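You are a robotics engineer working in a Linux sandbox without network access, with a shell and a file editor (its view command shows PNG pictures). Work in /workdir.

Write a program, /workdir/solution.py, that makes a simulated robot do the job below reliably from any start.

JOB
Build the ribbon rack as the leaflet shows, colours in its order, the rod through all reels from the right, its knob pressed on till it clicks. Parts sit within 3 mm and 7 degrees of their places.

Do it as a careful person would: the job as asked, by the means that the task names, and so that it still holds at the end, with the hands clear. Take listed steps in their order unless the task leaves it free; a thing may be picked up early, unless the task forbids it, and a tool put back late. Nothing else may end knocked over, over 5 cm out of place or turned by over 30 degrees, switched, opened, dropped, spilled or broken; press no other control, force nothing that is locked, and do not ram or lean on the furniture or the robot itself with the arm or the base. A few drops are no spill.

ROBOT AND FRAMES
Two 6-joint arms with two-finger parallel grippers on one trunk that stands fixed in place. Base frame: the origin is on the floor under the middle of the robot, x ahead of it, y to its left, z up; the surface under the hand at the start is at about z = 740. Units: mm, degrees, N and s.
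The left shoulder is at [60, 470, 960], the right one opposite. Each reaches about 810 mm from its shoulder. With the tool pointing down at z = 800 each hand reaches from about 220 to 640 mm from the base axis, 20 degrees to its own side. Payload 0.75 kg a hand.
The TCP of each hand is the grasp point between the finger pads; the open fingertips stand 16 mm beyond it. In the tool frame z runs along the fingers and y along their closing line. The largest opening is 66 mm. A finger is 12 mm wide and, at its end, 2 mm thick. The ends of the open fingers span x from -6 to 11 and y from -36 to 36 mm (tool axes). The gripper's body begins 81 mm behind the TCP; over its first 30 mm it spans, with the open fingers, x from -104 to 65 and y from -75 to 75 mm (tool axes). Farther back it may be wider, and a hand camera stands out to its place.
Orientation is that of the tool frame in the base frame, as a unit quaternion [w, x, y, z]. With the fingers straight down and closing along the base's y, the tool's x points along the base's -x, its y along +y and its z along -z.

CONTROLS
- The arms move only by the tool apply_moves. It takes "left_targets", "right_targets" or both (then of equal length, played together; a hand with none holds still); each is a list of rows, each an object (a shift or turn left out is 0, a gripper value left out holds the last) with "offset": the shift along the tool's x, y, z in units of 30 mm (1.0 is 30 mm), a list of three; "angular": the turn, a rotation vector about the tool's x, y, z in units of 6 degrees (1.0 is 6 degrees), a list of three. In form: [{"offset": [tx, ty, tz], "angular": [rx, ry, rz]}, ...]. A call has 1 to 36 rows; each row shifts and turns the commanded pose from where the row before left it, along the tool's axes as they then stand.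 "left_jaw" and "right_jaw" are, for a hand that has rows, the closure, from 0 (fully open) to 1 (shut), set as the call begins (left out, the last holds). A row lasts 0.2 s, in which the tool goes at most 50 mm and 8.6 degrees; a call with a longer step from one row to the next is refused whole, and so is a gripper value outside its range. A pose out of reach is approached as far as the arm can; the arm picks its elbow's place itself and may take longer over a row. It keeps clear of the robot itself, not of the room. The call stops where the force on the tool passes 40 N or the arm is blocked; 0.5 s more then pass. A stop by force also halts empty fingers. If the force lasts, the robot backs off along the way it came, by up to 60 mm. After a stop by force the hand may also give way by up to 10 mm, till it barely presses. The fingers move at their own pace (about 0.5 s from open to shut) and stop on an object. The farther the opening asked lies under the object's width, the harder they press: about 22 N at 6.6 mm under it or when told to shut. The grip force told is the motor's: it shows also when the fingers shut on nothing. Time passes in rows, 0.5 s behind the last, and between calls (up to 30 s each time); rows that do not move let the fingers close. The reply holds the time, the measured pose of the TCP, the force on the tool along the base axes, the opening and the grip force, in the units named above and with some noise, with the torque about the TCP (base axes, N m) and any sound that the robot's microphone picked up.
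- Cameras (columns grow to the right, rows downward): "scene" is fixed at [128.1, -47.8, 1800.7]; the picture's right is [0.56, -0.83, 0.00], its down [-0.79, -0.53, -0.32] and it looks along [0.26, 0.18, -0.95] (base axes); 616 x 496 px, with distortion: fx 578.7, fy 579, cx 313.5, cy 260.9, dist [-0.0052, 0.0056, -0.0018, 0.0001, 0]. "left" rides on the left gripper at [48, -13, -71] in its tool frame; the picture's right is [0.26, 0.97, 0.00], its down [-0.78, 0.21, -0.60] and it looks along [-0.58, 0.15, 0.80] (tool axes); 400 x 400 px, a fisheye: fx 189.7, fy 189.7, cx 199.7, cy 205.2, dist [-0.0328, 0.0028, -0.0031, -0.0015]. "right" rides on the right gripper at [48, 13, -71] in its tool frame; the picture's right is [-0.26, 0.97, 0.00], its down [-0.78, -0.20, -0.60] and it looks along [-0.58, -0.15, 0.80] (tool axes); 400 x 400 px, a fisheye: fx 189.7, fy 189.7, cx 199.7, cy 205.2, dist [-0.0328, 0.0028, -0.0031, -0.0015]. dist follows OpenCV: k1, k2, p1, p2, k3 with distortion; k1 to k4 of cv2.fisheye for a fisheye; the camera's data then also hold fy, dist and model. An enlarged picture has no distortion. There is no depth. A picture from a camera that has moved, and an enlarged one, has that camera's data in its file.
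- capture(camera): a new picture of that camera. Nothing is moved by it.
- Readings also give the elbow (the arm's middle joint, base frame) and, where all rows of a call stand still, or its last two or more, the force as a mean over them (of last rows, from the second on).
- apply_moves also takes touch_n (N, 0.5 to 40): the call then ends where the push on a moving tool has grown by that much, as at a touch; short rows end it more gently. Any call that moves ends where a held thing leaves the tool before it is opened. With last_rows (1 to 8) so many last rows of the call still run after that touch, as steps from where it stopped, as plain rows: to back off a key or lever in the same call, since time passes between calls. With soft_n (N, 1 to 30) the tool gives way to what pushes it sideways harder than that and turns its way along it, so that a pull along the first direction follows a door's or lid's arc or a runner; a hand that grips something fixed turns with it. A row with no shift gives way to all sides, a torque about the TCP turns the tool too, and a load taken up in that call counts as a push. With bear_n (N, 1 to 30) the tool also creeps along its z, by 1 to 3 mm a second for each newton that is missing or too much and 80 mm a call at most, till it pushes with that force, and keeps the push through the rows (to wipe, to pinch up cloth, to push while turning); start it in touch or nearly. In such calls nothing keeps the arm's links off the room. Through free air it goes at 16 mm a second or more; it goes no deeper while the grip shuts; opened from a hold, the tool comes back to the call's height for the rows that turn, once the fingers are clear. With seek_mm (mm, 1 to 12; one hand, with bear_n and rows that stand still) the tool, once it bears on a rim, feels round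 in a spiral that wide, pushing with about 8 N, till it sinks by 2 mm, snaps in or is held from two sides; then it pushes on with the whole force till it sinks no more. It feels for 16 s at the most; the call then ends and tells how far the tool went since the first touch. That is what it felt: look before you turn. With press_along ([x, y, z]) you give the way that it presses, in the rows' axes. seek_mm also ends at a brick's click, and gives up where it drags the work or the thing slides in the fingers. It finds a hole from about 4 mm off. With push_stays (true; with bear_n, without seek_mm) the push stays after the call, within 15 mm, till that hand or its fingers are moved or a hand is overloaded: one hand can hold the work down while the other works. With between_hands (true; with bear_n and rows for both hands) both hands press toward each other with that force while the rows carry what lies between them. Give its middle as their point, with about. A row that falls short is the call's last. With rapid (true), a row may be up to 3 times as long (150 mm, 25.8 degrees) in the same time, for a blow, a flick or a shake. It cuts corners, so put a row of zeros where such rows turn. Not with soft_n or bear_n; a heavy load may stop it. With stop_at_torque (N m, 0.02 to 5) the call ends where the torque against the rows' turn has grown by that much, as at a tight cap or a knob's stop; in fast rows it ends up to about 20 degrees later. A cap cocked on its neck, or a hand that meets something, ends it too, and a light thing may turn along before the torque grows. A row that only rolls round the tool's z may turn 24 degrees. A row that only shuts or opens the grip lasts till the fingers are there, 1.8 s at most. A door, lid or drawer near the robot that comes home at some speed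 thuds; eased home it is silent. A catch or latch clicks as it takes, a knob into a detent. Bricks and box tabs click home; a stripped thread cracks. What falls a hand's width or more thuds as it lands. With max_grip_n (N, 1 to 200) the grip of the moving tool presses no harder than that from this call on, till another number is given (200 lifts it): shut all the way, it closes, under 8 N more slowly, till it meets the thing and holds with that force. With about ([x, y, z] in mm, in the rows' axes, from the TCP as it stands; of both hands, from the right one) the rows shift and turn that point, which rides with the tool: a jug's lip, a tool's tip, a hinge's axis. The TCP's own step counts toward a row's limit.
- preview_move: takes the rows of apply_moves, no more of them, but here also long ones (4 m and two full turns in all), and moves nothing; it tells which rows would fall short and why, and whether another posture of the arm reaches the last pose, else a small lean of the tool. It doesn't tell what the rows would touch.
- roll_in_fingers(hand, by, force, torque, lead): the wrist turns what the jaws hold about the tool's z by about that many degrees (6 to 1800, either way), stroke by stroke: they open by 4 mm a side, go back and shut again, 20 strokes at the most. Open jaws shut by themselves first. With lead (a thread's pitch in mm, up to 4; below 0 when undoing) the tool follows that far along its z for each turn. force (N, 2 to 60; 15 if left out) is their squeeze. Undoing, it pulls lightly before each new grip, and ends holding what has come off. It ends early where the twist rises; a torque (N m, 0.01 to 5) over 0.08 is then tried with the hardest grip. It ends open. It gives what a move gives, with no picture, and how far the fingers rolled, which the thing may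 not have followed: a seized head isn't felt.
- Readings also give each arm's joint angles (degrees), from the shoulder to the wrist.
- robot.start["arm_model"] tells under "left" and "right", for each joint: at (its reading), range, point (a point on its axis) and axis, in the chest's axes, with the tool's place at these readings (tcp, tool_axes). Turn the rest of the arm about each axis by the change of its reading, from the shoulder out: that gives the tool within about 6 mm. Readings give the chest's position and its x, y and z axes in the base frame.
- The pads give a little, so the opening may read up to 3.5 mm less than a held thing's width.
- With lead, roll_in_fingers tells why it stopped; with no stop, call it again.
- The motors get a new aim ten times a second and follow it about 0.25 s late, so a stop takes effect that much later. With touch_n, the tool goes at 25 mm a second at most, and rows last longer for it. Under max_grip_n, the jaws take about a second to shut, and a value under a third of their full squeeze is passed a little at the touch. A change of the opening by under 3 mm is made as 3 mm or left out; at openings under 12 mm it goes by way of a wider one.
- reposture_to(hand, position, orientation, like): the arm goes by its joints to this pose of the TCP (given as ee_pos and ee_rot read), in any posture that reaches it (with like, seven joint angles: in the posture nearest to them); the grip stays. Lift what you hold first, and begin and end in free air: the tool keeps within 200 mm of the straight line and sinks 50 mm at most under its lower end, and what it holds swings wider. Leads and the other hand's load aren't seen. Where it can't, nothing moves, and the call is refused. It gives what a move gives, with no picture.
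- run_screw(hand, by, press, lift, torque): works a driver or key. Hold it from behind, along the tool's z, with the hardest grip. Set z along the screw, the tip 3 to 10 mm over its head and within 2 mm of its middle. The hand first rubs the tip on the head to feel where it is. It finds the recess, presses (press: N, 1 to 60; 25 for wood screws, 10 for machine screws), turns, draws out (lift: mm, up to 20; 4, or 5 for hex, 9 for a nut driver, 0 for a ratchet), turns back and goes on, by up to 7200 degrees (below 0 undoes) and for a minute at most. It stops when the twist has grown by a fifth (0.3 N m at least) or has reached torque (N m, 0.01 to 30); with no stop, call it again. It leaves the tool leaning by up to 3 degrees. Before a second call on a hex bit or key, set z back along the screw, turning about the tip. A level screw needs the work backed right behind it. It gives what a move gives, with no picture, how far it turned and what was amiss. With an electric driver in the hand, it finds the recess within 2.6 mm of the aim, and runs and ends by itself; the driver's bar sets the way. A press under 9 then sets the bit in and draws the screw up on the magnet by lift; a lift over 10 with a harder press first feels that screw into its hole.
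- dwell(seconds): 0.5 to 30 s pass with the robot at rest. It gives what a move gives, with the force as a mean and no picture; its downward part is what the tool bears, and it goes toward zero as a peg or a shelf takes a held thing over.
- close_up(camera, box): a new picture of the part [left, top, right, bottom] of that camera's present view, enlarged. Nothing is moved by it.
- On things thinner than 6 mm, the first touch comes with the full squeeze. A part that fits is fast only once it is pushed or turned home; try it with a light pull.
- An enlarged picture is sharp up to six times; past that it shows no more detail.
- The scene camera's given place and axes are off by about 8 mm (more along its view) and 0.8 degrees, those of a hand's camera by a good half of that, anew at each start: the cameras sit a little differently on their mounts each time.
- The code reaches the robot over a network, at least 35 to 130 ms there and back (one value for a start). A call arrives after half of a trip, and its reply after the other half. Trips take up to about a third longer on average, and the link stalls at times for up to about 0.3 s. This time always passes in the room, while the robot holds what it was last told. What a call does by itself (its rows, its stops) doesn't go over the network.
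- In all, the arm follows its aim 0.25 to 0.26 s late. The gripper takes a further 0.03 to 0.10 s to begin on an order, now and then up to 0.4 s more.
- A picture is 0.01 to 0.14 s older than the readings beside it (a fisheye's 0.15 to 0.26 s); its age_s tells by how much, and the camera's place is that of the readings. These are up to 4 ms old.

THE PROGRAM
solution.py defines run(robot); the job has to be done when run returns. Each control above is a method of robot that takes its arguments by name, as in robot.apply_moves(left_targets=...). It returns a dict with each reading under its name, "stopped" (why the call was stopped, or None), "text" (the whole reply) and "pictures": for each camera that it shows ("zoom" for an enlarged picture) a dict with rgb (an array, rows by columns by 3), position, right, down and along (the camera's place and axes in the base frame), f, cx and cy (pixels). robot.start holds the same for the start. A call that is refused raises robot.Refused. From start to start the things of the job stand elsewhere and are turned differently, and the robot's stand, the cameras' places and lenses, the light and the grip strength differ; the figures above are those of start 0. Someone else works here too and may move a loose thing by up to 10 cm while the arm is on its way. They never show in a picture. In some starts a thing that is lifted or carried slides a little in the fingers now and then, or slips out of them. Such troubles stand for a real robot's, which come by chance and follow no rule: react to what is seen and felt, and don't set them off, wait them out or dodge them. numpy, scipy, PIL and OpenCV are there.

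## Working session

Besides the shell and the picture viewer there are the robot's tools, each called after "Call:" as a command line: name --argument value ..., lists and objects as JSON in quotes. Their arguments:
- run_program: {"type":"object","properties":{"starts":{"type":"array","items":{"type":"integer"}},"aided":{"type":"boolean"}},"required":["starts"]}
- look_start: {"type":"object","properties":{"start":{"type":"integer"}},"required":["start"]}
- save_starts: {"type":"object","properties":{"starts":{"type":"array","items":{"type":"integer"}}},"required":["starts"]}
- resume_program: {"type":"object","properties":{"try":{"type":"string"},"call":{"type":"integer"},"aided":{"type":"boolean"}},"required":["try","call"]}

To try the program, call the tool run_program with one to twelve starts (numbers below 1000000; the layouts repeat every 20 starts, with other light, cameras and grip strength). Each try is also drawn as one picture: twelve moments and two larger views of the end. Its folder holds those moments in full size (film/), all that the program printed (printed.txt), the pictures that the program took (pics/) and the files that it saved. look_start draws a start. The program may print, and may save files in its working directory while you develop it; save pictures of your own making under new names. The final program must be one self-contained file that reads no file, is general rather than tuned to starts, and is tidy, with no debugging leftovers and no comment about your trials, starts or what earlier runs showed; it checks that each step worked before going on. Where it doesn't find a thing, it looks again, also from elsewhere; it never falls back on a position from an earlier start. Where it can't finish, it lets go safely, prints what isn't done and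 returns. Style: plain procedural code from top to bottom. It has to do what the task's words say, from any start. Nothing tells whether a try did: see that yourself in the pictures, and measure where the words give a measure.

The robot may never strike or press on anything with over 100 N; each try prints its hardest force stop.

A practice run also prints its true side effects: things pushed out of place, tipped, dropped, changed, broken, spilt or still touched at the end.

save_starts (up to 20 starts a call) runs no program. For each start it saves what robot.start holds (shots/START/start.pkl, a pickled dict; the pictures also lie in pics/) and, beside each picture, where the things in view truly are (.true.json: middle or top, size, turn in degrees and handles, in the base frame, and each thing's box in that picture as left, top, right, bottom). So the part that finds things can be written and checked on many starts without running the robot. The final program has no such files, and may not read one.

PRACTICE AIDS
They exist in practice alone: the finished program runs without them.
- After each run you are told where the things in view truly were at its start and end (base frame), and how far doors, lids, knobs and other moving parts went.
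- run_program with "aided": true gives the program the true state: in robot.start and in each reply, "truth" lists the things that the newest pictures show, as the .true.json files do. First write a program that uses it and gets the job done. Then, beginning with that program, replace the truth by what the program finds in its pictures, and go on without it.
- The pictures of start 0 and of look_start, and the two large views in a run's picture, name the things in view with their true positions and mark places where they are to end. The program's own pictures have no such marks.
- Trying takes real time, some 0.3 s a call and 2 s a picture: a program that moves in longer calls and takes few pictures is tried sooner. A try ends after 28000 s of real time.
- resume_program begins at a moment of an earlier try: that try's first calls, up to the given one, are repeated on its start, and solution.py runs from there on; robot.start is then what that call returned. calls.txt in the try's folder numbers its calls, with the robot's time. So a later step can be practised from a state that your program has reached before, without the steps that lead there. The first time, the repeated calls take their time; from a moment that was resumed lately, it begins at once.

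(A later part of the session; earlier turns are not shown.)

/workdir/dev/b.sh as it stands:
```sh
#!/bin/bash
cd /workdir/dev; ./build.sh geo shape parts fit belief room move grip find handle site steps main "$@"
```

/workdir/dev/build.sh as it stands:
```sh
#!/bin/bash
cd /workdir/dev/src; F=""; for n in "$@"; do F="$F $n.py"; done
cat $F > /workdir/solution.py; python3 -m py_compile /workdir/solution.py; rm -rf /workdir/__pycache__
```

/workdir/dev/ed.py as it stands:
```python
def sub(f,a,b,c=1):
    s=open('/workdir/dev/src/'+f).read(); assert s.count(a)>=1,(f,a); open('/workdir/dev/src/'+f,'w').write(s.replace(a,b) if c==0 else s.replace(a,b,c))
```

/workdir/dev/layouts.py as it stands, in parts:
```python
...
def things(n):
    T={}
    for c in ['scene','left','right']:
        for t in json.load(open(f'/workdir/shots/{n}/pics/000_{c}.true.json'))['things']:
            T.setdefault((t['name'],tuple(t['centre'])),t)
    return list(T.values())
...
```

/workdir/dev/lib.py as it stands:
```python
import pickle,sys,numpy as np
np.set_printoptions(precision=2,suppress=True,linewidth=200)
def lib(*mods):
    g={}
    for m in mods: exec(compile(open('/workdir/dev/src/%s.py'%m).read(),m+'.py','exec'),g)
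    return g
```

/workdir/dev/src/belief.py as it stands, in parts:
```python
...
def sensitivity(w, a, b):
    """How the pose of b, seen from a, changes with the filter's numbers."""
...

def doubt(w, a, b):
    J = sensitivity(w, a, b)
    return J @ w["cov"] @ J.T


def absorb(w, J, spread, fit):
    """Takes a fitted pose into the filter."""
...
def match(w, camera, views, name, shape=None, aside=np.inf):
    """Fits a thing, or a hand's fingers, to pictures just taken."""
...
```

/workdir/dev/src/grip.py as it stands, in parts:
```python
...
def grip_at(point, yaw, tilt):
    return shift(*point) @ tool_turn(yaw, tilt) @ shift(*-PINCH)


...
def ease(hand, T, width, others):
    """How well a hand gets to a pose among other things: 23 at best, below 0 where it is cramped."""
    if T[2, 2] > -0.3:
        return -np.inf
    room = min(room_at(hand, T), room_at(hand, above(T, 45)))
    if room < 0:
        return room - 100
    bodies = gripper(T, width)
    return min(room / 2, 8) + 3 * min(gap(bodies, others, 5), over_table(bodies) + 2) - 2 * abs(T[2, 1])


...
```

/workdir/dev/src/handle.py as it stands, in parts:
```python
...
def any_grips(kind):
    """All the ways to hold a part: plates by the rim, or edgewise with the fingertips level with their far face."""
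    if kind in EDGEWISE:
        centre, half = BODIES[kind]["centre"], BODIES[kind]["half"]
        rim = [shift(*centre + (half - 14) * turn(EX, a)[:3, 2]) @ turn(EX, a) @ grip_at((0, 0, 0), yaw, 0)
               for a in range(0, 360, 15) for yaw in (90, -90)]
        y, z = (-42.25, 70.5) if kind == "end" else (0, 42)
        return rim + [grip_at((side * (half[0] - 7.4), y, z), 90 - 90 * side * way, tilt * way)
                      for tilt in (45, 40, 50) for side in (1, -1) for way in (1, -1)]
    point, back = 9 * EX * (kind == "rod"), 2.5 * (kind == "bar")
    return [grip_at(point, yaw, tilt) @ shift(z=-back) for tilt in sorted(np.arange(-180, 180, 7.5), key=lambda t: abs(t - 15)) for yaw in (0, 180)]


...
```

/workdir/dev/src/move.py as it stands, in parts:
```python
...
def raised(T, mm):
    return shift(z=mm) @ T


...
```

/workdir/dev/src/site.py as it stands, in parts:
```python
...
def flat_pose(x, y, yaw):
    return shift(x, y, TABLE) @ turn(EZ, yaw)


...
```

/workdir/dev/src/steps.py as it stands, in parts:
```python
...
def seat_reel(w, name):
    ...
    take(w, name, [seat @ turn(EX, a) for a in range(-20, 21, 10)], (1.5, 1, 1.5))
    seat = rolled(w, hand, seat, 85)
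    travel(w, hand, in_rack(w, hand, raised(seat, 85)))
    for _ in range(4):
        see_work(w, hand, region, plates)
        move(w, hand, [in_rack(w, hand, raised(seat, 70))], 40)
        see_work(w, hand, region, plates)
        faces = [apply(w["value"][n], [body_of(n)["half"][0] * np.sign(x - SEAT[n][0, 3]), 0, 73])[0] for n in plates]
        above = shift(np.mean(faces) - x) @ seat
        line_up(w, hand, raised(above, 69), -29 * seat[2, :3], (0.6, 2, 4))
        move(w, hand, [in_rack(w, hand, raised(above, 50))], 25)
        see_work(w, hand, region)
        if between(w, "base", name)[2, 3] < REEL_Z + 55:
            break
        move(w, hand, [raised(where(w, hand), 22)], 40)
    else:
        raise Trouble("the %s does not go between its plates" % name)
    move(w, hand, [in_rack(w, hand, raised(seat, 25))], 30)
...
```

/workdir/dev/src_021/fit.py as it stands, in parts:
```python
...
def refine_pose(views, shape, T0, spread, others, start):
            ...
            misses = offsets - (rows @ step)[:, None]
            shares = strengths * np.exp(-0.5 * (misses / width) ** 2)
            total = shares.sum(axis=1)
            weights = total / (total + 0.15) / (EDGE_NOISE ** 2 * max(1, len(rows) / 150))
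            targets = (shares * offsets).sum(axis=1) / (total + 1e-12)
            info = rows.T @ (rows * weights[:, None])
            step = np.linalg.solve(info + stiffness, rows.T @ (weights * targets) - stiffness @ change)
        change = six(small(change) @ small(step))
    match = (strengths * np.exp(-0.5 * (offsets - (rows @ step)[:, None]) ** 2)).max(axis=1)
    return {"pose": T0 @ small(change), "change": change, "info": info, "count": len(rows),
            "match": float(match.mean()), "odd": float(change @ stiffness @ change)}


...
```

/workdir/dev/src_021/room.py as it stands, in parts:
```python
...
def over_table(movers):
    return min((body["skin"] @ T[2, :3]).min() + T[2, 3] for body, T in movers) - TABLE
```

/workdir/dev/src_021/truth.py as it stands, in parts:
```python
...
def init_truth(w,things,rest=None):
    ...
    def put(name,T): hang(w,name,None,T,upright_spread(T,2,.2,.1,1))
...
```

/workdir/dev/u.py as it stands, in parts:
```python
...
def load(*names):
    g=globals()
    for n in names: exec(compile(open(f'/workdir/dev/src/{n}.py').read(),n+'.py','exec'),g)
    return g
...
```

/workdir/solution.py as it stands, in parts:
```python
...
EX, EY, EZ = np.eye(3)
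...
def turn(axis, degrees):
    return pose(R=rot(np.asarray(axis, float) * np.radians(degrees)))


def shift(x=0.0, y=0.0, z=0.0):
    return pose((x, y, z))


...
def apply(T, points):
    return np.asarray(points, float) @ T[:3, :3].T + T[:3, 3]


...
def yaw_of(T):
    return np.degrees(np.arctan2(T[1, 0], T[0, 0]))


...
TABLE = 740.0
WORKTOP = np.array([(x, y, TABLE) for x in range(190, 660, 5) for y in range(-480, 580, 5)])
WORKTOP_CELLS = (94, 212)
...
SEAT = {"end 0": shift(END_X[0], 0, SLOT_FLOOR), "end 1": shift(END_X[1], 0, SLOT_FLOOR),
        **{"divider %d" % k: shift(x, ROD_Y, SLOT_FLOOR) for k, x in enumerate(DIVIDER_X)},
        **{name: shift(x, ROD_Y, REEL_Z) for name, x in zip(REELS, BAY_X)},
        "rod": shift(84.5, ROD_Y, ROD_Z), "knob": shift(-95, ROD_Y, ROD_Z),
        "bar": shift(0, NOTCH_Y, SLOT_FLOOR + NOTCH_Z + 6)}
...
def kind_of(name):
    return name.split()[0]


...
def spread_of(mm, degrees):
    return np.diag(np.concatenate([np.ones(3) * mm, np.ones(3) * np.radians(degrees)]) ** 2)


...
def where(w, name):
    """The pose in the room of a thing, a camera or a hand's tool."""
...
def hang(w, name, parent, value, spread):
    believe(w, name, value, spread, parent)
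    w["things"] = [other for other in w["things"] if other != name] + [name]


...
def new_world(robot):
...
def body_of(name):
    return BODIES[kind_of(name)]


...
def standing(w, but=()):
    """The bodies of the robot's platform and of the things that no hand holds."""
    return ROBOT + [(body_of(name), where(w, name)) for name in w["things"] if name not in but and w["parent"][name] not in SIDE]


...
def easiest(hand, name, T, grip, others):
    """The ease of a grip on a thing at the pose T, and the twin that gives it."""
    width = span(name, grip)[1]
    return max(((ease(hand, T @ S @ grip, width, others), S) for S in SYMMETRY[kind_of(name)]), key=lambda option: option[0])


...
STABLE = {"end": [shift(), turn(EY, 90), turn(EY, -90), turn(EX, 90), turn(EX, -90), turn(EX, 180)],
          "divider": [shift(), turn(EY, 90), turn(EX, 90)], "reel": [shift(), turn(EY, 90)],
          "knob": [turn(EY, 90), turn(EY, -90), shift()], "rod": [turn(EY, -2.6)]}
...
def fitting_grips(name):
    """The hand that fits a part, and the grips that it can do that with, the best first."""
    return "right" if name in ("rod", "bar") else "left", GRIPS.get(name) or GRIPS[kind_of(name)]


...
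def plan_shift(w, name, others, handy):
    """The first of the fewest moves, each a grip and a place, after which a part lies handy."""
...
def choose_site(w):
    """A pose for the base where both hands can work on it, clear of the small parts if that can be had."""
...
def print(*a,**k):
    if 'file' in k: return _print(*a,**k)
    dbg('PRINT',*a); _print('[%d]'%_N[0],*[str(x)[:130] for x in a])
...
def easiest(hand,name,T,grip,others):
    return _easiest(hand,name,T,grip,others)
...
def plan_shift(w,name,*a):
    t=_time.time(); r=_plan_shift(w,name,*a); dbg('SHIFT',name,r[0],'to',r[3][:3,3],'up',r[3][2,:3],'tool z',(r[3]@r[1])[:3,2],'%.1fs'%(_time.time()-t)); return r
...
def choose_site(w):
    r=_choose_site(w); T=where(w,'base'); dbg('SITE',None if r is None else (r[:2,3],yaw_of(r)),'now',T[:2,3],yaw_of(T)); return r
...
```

```bash
cd /workdir/dev && cat > lint.py <<'EOF'
import symtable,builtins,ast,sys
src=open('/workdir/solution.py').read()
t=symtable.symtable(src,'s','exec'); top={s.get_name() for s in t.get_symbols() if s.is_assigned() or s.is_imported() or s.is_namespace()}
used=set()
def walk(t):
    for s in t.get_symbols():
        if s.is_referenced() and (s.is_global() or t.get_type()=='module'):
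            used.add(s.get_name())
            if s.get_name() not in top and not hasattr(builtins,s.get_name()): print('UNDEFINED',s.get_name(),'in',t.get_name())
        if t.get_type()=='function' and s.is_local() and not s.is_referenced() and not s.get_name().startswith(('_','.')):
            if not any(s.get_name() in [x.get_name() for x in c.get_symbols()] for c in t.get_children()): print('unused local',s.get_name(),'in',t.get_name())
        if t.get_type()=='function' and s.is_local() and s.get_name() in top and callable(None)==False and s.get_name() in funcs: print('shadows',s.get_name(),'in',t.get_name())
    for c in t.get_children(): walk(c)
funcs={n.name for n in ast.parse(src).body if isinstance(n,ast.FunctionDef)}
walk(t); print('unused globals',sorted(top-used-{'run'}))
EOF
./b.sh; python3 lint.py
cat > t_plan.py <<'EOF'
from lib import *
import time, layouts
g=lib('geo','shape','parts','fit','belief','room','move','grip','find','handle','site','steps','main','truth'); globals().update({k:v for k,v in g.items() if not k.startswith('__')})
def world(n):
    class R: start=pickle.load(open(f'/workdir/shots/{n}/start.pkl','rb'))
    w=new_world(R); init_truth(w,layouts.things(n))
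    fence=w['patch']; table=((WORKTOP[:, :2] @ fence[:, :2].T + fence[:, 2]).max(axis=1) < 30).reshape(WORKTOP_CELLS).astype(np.uint8)
    w["table"] = 5 * cv2.distanceTransform(np.pad(table, 1), cv2.DIST_L2, 3)[1:-1, 1:-1]
    return w
def lay(w,name,lie,x,y,yaw):
    L=turn(EZ,yaw)@lie; T=shift(x,y,TABLE-apply(L,body_of(name)['skin'])[:,2].min())@L; hang(w,name,None,T,spread_of(1,1))
if __name__=='__main__':
    w=world(int(sys.argv[1]))
    t=time.time(); s=choose_site(w); print('site',None if s is None else (s[:2,3],yaw_of(s)),time.time()-t)
    for name in SEAT:
        hand,grips=fitting_grips(name); t=time.time()
        print(name,[round(easiest(hand,name,where(w,name),gr,standing(w,(name,)))[0],1) for gr in grips],'%.1fs'%(time.time()-t))
    x,y=float(sys.argv[2]),float(sys.argv[3])
    for name in ('divider 1','end 0','reel 2','knob','rod','bar'):
        keep=(w['parent'][name],w['value'][name])
        for lie in STABLE.get(kind_of(name),[shift()]):
          for yaw in (20,130,260):
            lay(w,name,lie,x,y,yaw); hand,grips=fitting_grips(name); out=[]; t=time.time()
            for _ in range(4):
                others=standing(w,(name,))
                if max(easiest(hand,name,where(w,name),gr,others)[0] for gr in grips)>2: out.append('ok'); break
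                try: h,gr,tw,T=plan_shift(w,name,others,lambda T: any(easiest(hand,name,T,k,others)[0]>15 for k in grips))
                except Trouble as e: out.append('FAIL'); break
                out.append('%s z%.2f>%.2f %s up%s'%(h[0],(where(w,name)@tw@gr)[2,2],(T@gr)[2,2],T[:2,3].round(),T[2,:3].round().astype(int))); hang(w,name,None,T,spread_of(1,1))
            print(name,lie[2,:3].round().astype(int),yaw,out,'%.1fs'%(time.time()-t))
        hang(w,name,*keep,spread_of(1,1))
EOF
timeout 550 python3 t_plan.py 0 380 170
```

```text
unused local ys in box_corners
unused local zs in box_corners
unused local a in outline
unused local piece in plate_shape
shadows match in refine_pose
unused local name in forget
unused local but in screens
unused local back in screens
unused local T in gripper
unused local width in gripper
unused local but in standing
unused local first in command
unused local level in travel
unused local view in look
unused local point in viewpoints
unused local distance in viewpoints
unused local others in viewpoints
unused local also in watch
unused local yaws in stable_lies
unused local middle in sight
unused local level in sight
unused local view in ribbons_at
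unused local back in ribbons_at
unused local hue in ribbons_at
unused local k in survey
unused local centre in any_grips
unused local half in any_grips
unused local y in any_grips
unused local z in any_grips
unused local point in any_grips
unused local back in any_grips
unused local others in free_places
unused local body in free_places
unused local around in plan_shift
unused local width in plan_shift
unused local distance in choose_site
unused local spins in base_way
shadows above in seat_reel
unused local T in lambda
unused globals ['doubt', 'seat_plate', 'seat_reel']Traceback (most recent call last):
  File "/workdir/dev/t_plan.py", line 14, in <module>
    t=time.time(); s=choose_site(w); print('site',None if s is None else (s[:2,3],yaw_of(s)),time.time()-t)
                     ~~~~~~~~~~~^^^
  File "site.py", line 35, in choose_site
  File "site.py", line 28, in distance
  File "belief.py", line 47, in where
KeyError: 'leaflet'
```

```bash
cd /workdir/dev && python3 - <<'EOF'
from ed import sub
sub('steps.py','above = shift(np.mean(faces) - x) @ seat','midway = shift(np.mean(faces) - x) @ seat')
sub('steps.py','raised(above, ','raised(midway, ',0)
sub('fit.py','    match = (strengths','    support = (strengths')
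sub('fit.py','float(match.mean())','float(support.mean())')
sub('belief.py','''def doubt(w, a, b):
    J = sensitivity(w, a, b)
    return J @ w["cov"] @ J.T


''','')
sub('truth.py',"    w['patch']","    put('leaflet',flat_pose(700,50,-90))\n    w['patch']")
s=open('lint.py').read().split('\n'); s=[l for l in s if 'not s.is_referenced()' not in l and 'unused local' not in l]; open('lint.py','w').write('\n'.join(s))
EOF
timeout 570 python3 t_plan.py 0 380 170
```

```text
site (array([450.,  30.]), np.float64(-100.0)) 0.6371498107910156
end 0 [np.float64(16.9), np.float64(-122.6), np.float64(-128.1), np.float64(23.0), np.float64(-126.4)] 0.0s
end 1 [np.float64(23.0), np.float64(23.0), np.float64(23.0), np.float64(23.0), np.float64(23.0)] 0.0s
divider 0 [np.float64(23.0), np.float64(23.0), np.float64(23.0), np.float64(23.0), np.float64(23.0)] 0.0s
divider 1 [np.float64(23.0), np.float64(19.7), np.float64(18.5), np.float64(23.0), np.float64(23.0)] 0.0s
divider 2 [np.float64(22.2), np.float64(-102.9), np.float64(-104.7), np.float64(23.0), np.float64(17.2)] 0.0s
divider 3 [np.float64(18.3), np.float64(-114.7), np.float64(-116.2), np.float64(23.0), np.float64(-110.3)] 0.0s
reel 0 [np.float64(23.0), np.float64(23.0), np.float64(23.0), np.float64(23.0)] 0.1s
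reel 1 [np.float64(23.0), np.float64(23.0), np.float64(23.0), np.float64(23.0)] 0.0s
reel 2 [np.float64(23.0), np.float64(23.0), np.float64(23.0), np.float64(23.0)] 0.1s
reel 3 [np.float64(23.0), np.float64(23.0), np.float64(23.0), np.float64(23.0)] 0.0s
reel 4 [np.float64(23.0), np.float64(23.0), np.float64(23.0)] 0.0s
rod [np.float64(23.0), np.float64(23.0), np.float64(23.0)] 0.0s
knob [np.float64(23.0), np.float64(23.0), np.float64(23.0), np.float64(19.6), np.float64(-14.9)] 0.1s
bar [np.float64(20.6), np.float64(19.0), np.float64(22.9), np.float64(17.9)] 0.0s
divider 1 [0 0 1] 20 ['ok'] 0.0s
divider 1 [0 0 1] 130 ['ok'] 0.0s
divider 1 [0 0 1] 260 ['ok'] 0.0sTraceback (most recent call last):
  File "/workdir/dev/t_plan.py", line 27, in <module>
    try: h,gr,tw,T=plan_shift(w,name,others,lambda T: any(easiest(hand,name,T,k,others)[0]>15 for k in grips))
                   ~~~~~~~~~~^^^^^^^^^^^^^^^^^^^^^^^^^^^^^^^^^^^^^^^^^^^^^^^^^^^^^^^^^^^^^^^^^^^^^^^^^^^^^^^^^
  File "handle.py", line 56, in plan_shift
  File "handle.py", line 56, in <lambda>
OverflowError: cannot convert float infinity to integer
```

```bash
cd /workdir/dev && python3 - <<'EOF'
from ed import sub
sub('grip.py','        return -np.inf\n    room','        return -1000.0\n    room')
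EOF
sed -i 's/round(easiest(hand,name,where(w,name),gr,standing(w,(name,)))\[0\],1)/int(easiest(hand,name,where(w,name),gr,standing(w,(name,)))[0])/' t_plan.py
timeout 570 python3 t_plan.py 0 380 170 | tail -n +16
```

```text
divider 1 [0 0 1] 20 ['ok'] 0.0s
divider 1 [0 0 1] 130 ['ok'] 0.0s
divider 1 [0 0 1] 260 ['ok'] 0.0s
divider 1 [-1  0  0] 20 ['l z-0.77>-0.64 [420. 180.] up[0 0 1]', 'ok'] 0.3s
divider 1 [-1  0  0] 130 ['FAIL'] 0.3s
divider 1 [-1  0  0] 260 ['l z-0.77>-0.64 [500. 160.] up[0 0 1]', 'ok'] 0.4s
divider 1 [0 1 0] 20 ['l z-0.71>-0.71 [580. 343.] up[0 1 0]', 'ok'] 0.8s
divider 1 [0 1 0] 130 ['l z-0.71>-0.71 [580. 343.] up[0 1 0]', 'ok'] 0.7s
divider 1 [0 1 0] 260 ['l z-0.71>-0.71 [580. 343.] up[0 1 0]', 'ok'] 0.4s
end 0 [0 0 1] 20 ['ok'] 0.0s
end 0 [0 0 1] 130 ['ok'] 0.0s
end 0 [0 0 1] 260 ['ok'] 0.0s
end 0 [-1  0  0] 20 ['FAIL'] 0.4s
end 0 [-1  0  0] 130 ['FAIL'] 0.4s
end 0 [-1  0  0] 260 ['l z-0.77>-0.64 [420. 180.] up[0 0 1]', 'ok'] 0.4s
end 0 [1 0 0] 20 ['l z-0.77>-0.64 [420. 180.] up[0 0 1]', 'ok'] 0.4s
end 0 [1 0 0] 130 ['FAIL'] 0.3s
end 0 [1 0 0] 260 ['FAIL'] 0.3s
end 0 [0 1 0] 20 ['l z-0.87>-0.50 [500. 160.] up[0 0 1]', 'ok'] 0.7s
end 0 [0 1 0] 130 ['l z-0.87>-0.50 [600. 300.] up[0 0 1]', 'ok'] 0.7s
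end 0 [0 1 0] 260 ['l z-0.87>-0.50 [600. 300.] up[0 0 1]', 'ok'] 0.7s
end 0 [ 0 -1  0] 20 ['l z-0.71>-0.71 [420. 180.] up[0 0 1]', 'ok'] 0.4s
end 0 [ 0 -1  0] 130 ['l z-0.50>-0.87 [420. 180.] up[0 0 1]', 'ok'] 0.4s
end 0 [ 0 -1  0] 260 ['l z-0.87>-0.50 [420. 180.] up[0 0 1]', 'ok'] 0.4s
end 0 [ 0  0 -1] 20 ['l z-0.71>-0.71 [453. 199.] up[ 0 -1  0]', 'ok'] 1.4s
end 0 [ 0  0 -1] 130 ['l z-0.50>-0.87 [453. 199.] up[ 0 -1  0]', 'ok'] 0.9s
end 0 [ 0  0 -1] 260 ['l z-0.87>-0.50 [387. 161.] up[ 0 -1  0]', 'l z-0.71>-0.71 [420. 180.] up[0 0 1]', 'ok'] 2.3s
reel 2 [0 0 1] 20 ['ok'] 0.1s
reel 2 [0 0 1] 130 ['ok'] 0.1s
reel 2 [0 0 1] 260 ['ok'] 0.1s
reel 2 [-1  0  0] 20 ['l z-0.79>-0.61 [420. 180.] up[0 0 1]', 'ok'] 3.2s
reel 2 [-1  0  0] 130 ['l z-0.79>-0.61 [420. 180.] up[0 0 1]', 'ok'] 2.8s
reel 2 [-1  0  0] 260 ['l z-0.79>-0.61 [420. 180.] up[0 0 1]', 'ok'] 2.0s
knob [-1  0  0] 20 ['ok'] 0.2s
knob [-1  0  0] 130 ['ok'] 0.1s
knob [-1  0  0] 260 ['ok'] 0.1s
knob [1 0 0] 20 ['l z-0.79>-0.61 [500. 180.] up[0 0 1]', 'ok'] 3.1s
knob [1 0 0] 130 ['l z-0.79>-0.61 [500. 180.] up[0 0 1]', 'ok'] 3.0s
knob [1 0 0] 260 ['l z-0.79>-0.61 [500. 180.] up[0 0 1]', 'ok'] 3.8s
knob [0 0 1] 20 ['ok'] 0.1s
knob [0 0 1] 130 ['ok'] 0.0s
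knob [0 0 1] 260 ['l z-0.97>-0.97 [420. 180.] up[0 0 1]', 'ok'] 1.4s
rod [0 0 1] 20 ['l z-0.95>-0.95 [348. 138.] up[0 0 1]', 'ok'] 1.1s
rod [0 0 1] 130 ['l z-0.98>-0.98 [280.   3.] up[0 0 1]', 'ok'] 1.6s
rod [0 0 1] 260 ['l z-0.95>-0.95 [348. 138.] up[0 0 1]', 'ok'] 1.6s
bar [0 0 1] 20 ['l z-1.00>-1.00 [280. -80.] up[0 0 1]', 'ok'] 0.8s
bar [0 0 1] 130 ['l z-1.00>-1.00 [280. -80.] up[0 0 1]', 'ok'] 0.7s
bar [0 0 1] 260 ['l z-1.00>-1.00 [280. -80.] up[0 0 1]', 'ok'] 0.8s
```

```bash
cd /workdir/dev && python3 - <<'EOF'
from ed import sub
sub('handle.py','''        return rim + [grip_at((side * (half[0] - 7.4), y, z), 90 - 90 * side * way, tilt * way)
                      for tilt in (45, 40, 50) for side in (1, -1) for way in (1, -1)]''','''        return rim + [grip_at((side * (half[0] - 7.4 * np.cos(np.radians(abs(tilt) - 45))), y, z), yaw, 90 * side * np.cos(np.radians(yaw)) + tilt)
                      for tilt in (45, -45, 40, -40, 50, -50, 20, -20, 0) for side in (1, -1) for yaw in (0, 180)]''')
sub('grip.py','over_table(bodies) + 2)','over_table(bodies[:4]) + 2, over_table(bodies[4:]) - 1)')
EOF
cat > t_k2.py <<'EOF'
from t_plan import *
for k in ('divider','end'):
  for gr in any_grips(k)[48:]:
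    tips=apply(gr,[[8.45,0,16.1],[-1.95,0,16.1]]); print(k,gr[:3,2],gr[:3,0],tips[:,0],tips[:,2])
EOF
python3 t_k2.py | head -40;  timeout 500 python3 t_plan.py 0 380 170 | grep "^divider 1 \[ *-\?1 \|^end 0 \[ *-\?1 "
```

```text
divider [0.71 0.   0.71] [ 0.71  0.   -0.71] [ 1.92 -5.44] [41.89 49.25]
divider [ 0.71 -0.   -0.71] [ 0.71 -0.    0.71] [ 1.92 -5.44] [42.11 34.75]
divider [-0.71  0.   -0.71] [-0.71  0.    0.71] [-1.92  5.44] [42.11 34.75]
divider [-0.71  0.    0.71] [-0.71  0.   -0.71] [-1.92  5.44] [41.89 49.25]
divider [ 0.71  0.   -0.71] [-0.71  0.   -0.71] [-5.51  1.85] [34.68 42.04]
divider [ 0.71 -0.    0.71] [-0.71  0.    0.71] [-5.51  1.85] [49.32 41.96]
divider [-0.71  0.    0.71] [0.71 0.   0.71] [ 5.51 -1.85] [49.32 41.96]
divider [-0.71  0.   -0.71] [ 0.71 -0.   -0.71] [ 5.51 -1.85] [34.68 42.04]
divider [0.77 0.   0.64] [ 0.64  0.   -0.77] [ 1.91 -4.78] [41.26 49.22]
divider [ 0.77 -0.   -0.64] [ 0.64 -0.    0.77] [ 1.91 -4.78] [42.74 34.78]
divider [-0.77  0.   -0.64] [-0.64  0.    0.77] [-1.91  4.78] [42.74 34.78]
divider [-0.77  0.    0.64] [-0.64  0.   -0.77] [-1.91  4.78] [41.26 49.22]
divider [ 0.77  0.   -0.64] [-0.64  0.   -0.77] [-4.84  1.85] [34.7  42.67]
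divider [ 0.77 -0.    0.64] [-0.64  0.    0.77] [-4.84  1.85] [49.3  41.33]
divider [-0.77  0.    0.64] [0.64 0.   0.77] [ 4.84 -1.85] [49.3  41.33]
divider [-0.77  0.   -0.64] [ 0.64 -0.   -0.77] [ 4.84 -1.85] [34.7  42.67]
divider [0.64 0.   0.77] [ 0.77  0.   -0.64] [ 1.93 -6.04] [42.53 49.22]
divider [ 0.64 -0.   -0.77] [ 0.77 -0.    0.64] [ 1.93 -6.04] [41.47 34.78]
divider [-0.64  0.   -0.77] [-0.77  0.    0.64] [-1.93  6.04] [41.47 34.78]
divider [-0.64  0.    0.77] [-0.77  0.   -0.64] [-1.93  6.04] [42.53 49.22]
divider [ 0.64  0.   -0.77] [-0.77  0.   -0.64] [-6.12  1.85] [34.72 41.4 ]
divider [ 0.64 -0.    0.77] [-0.77  0.    0.64] [-6.12  1.85] [49.28 42.6 ]
divider [-0.64  0.    0.77] [0.77 0.   0.64] [ 6.12 -1.85] [49.28 42.6 ]
divider [-0.64  0.   -0.77] [ 0.77 -0.   -0.64] [ 6.12 -1.85] [34.72 41.4 ]
divider [0.94 0.   0.34] [ 0.34  0.   -0.94] [ 1.88 -1.68] [38.81 48.58]
divider [ 0.94 -0.   -0.34] [ 0.34 -0.    0.94] [ 1.88 -1.68] [45.19 35.42]
divider [-0.94  0.   -0.34] [-0.34  0.    0.94] [-1.88  1.68] [45.19 35.42]
divider [-0.94  0.    0.34] [-0.34  0.   -0.94] [-1.88  1.68] [38.81 48.58]
divider [ 0.94  0.   -0.34] [-0.34  0.   -0.94] [-1.71  1.85] [35.32 45.1 ]
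divider [ 0.94 -0.    0.34] [-0.34  0.    0.94] [-1.71  1.85] [48.68 38.9 ]
divider [-0.94  0.    0.34] [0.34 0.   0.94] [ 1.71 -1.85] [48.68 38.9 ]
divider [-0.94  0.   -0.34] [ 0.34 -0.   -0.94] [ 1.71 -1.85] [35.32 45.1 ]
divider [1. 0. 0.] [ 0.  0. -1.] [1.87 1.87] [36.75 47.15]
divider [ 1. -0. -0.] [ 0. -0.  1.] [1.87 1.87] [47.25 36.85]
divider [-1.  0. -0.] [-0.  0.  1.] [-1.87 -1.87] [47.25 36.85]
divider [-1.  0.  0.] [-0.  0. -1.] [-1.87 -1.87] [36.75 47.15]
end [0.71 0.   0.71] [ 0.71  0.   -0.71] [ 4.42 -2.94] [70.39 77.75]
end [ 0.71 -0.   -0.71] [ 0.71 -0.    0.71] [ 4.42 -2.94] [70.61 63.25]
end [-0.71  0.   -0.71] [-0.71  0.    0.71] [-4.42  2.94] [70.61 63.25]
end [-0.71  0.    0.71] [-0.71  0.   -0.71] [-4.42  2.94] [70.39 77.75]
divider 1 [-1  0  0] 20 ['l z-0.77>-0.64 [600. 300.] up[0 0 1]', 'ok'] 0.6s
divider 1 [-1  0  0] 130 ['l z-0.94>-0.94 [388. 162.] up[-1  0  0]', 'l z-0.94>-0.34 [500. 180.] up[0 0 1]', 'ok'] 2.3s
divider 1 [-1  0  0] 260 ['l z-0.94>-0.34 [500. 160.] up[0 0 1]', 'ok'] 0.7s
end 0 [-1  0  0] 20 ['l z-0.94>-0.34 [420. 180.] up[0 0 1]', 'ok'] 0.8s
end 0 [-1  0  0] 130 ['l z-0.94>-0.94 [382. 180.] up[-1  0  0]', 'l z-0.94>-0.34 [420. 180.] up[0 0 1]', 'ok'] 2.0s
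end 0 [-1  0  0] 260 ['l z-0.77>-0.64 [420. 180.] up[0 0 1]', 'ok'] 0.4s
end 0 [1 0 0] 20 ['l z-0.77>-0.64 [420. 180.] up[0 0 1]', 'ok'] 0.8s
end 0 [1 0 0] 130 ['l z-0.94>-0.94 [458. 180.] up[1 0 0]', 'l z-0.94>-0.34 [420. 180.] up[0 0 1]', 'ok'] 1.4s
end 0 [1 0 0] 260 ['l z-0.94>-0.94 [458. 180.] up[1 0 0]', 'l z-0.94>-0.34 [420. 180.] up[0 0 1]', 'ok'] 1.4s
```

```bash
cd /workdir/dev && python3 - <<'EOF'
from ed import sub
sub('handle.py','''        y, z = (-42.25, 70.5) if kind == "end" else (0, 42)
        return rim + [grip_at((side * (half[0] - 7.4 * np.cos(np.radians(abs(tilt) - 45))), y, z), yaw, 90 * side * np.cos(np.radians(yaw)) + tilt)
                      for tilt in (45, -45, 40, -40, 50, -50, 20, -20, 0) for side in (1, -1) for yaw in (0, 180)]''','''        y, z = (-42.25, 72.3) if kind == "end" else (0, 44)
        return rim + [grip_at((side * (half[0] - 7.4 * np.cos(np.radians(tilt - 45))), y, z), 90 - 90 * way * side, way * tilt)
                      for tilt in (45, 52, 38, 70, 90) for side in (1, -1) for way in (1, -1)]''')
sub('grip.py','if T[2, 2] > -0.3:','if T[2, 2] > -0.45:')
EOF
python3 t_k2.py | tail -20;  timeout 500 python3 t_plan.py 0 380 170 | grep "^divider 1 \[ *-\?1 \|^end 0 \[ *-\?1 \|FAIL"; ./b.sh; python3 lint.py; ./b.sh debug
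```

```text
end [ 0.71  0.   -0.71] [-0.71  0.   -0.71] [-3.01  4.35] [64.98 72.34]
end [ 0.71 -0.   -0.71] [ 0.71 -0.    0.71] [ 4.42 -2.94] [72.41 65.05]
end [-0.71  0.   -0.71] [ 0.71 -0.   -0.71] [ 3.01 -4.35] [64.98 72.34]
end [-0.71  0.   -0.71] [-0.71  0.    0.71] [-4.42  2.94] [72.41 65.05]
end [ 0.79  0.   -0.62] [-0.62  0.   -0.79] [-2.06  4.34] [65.02 73.22]
end [ 0.79 -0.   -0.62] [ 0.62 -0.    0.79] [ 4.41 -2.  ] [73.3 65.1]
end [-0.79  0.   -0.62] [ 0.62 -0.   -0.79] [ 2.06 -4.34] [65.02 73.22]
end [-0.79  0.   -0.62] [-0.62  0.    0.79] [-4.41  2.  ] [73.3 65.1]
end [ 0.62  0.   -0.79] [-0.79  0.   -0.62] [-3.84  4.35] [65.05 71.45]
end [ 0.62 -0.   -0.79] [ 0.79 -0.    0.62] [ 4.43 -3.76] [71.51 65.11]
end [-0.62  0.   -0.79] [ 0.79 -0.   -0.62] [ 3.84 -4.35] [65.05 71.45]
end [-0.62  0.   -0.79] [-0.79  0.    0.62] [-4.43  3.76] [71.51 65.11]
end [ 0.94  0.   -0.34] [-0.34  0.   -0.94] [0.79 4.35] [65.62 75.4 ]
end [ 0.94 -0.   -0.34] [ 0.34 -0.    0.94] [4.38 0.82] [75.49 65.72]
end [-0.94  0.   -0.34] [ 0.34 -0.   -0.94] [-0.79 -4.35] [65.62 75.4 ]
end [-0.94  0.   -0.34] [-0.34  0.    0.94] [-4.38 -0.82] [75.49 65.72]
end [1. 0. 0.] [ 0.  0. -1.] [4.37 4.37] [67.05 77.45]
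end [ 1. -0. -0.] [ 0. -0.  1.] [4.37 4.37] [77.55 67.15]
end [-1.  0.  0.] [-0.  0. -1.] [-4.37 -4.37] [67.05 77.45]
end [-1.  0. -0.] [-0.  0.  1.] [-4.37 -4.37] [77.55 67.15]
divider 1 [-1  0  0] 20 ['l z-0.79>-0.62 [420. 180.] up[0 0 1]', 'ok'] 0.3s
divider 1 [-1  0  0] 130 ['l z-1.00>-1.00 [452. 198.] up[-1  0  0]', 'l z-0.79>-0.62 [600. 300.] up[0 0 1]', 'ok'] 0.9s
divider 1 [-1  0  0] 260 ['l z-0.79>-0.62 [500. 160.] up[0 0 1]', 'ok'] 0.5s
end 0 [-1  0  0] 20 ['l z-0.94>-0.94 [439. 213.] up[-1  0  0]', 'l z-0.71>-0.71 [420. 180.] up[0 0 1]', 'ok'] 1.1s
end 0 [-1  0  0] 130 ['l z-1.00>-1.00 [439. 213.] up[-1  0  0]', 'l z-0.71>-0.71 [420. 180.] up[0 0 1]', 'ok'] 1.0s
end 0 [-1  0  0] 260 ['l z-0.79>-0.62 [420. 180.] up[0 0 1]', 'ok'] 0.4s
end 0 [1 0 0] 20 ['l z-0.79>-0.62 [420. 180.] up[0 0 1]', 'ok'] 0.6s
end 0 [1 0 0] 130 ['l z-1.00>-1.00 [458. 180.] up[1 0 0]', 'l z-0.79>-0.62 [420. 180.] up[0 0 1]', 'ok'] 0.9s
end 0 [1 0 0] 260 ['l z-0.94>-0.94 [458. 180.] up[1 0 0]', 'l z-0.79>-0.62 [420. 180.] up[0 0 1]', 'ok'] 1.1s
unused globals ['seat_plate', 'seat_reel']
```

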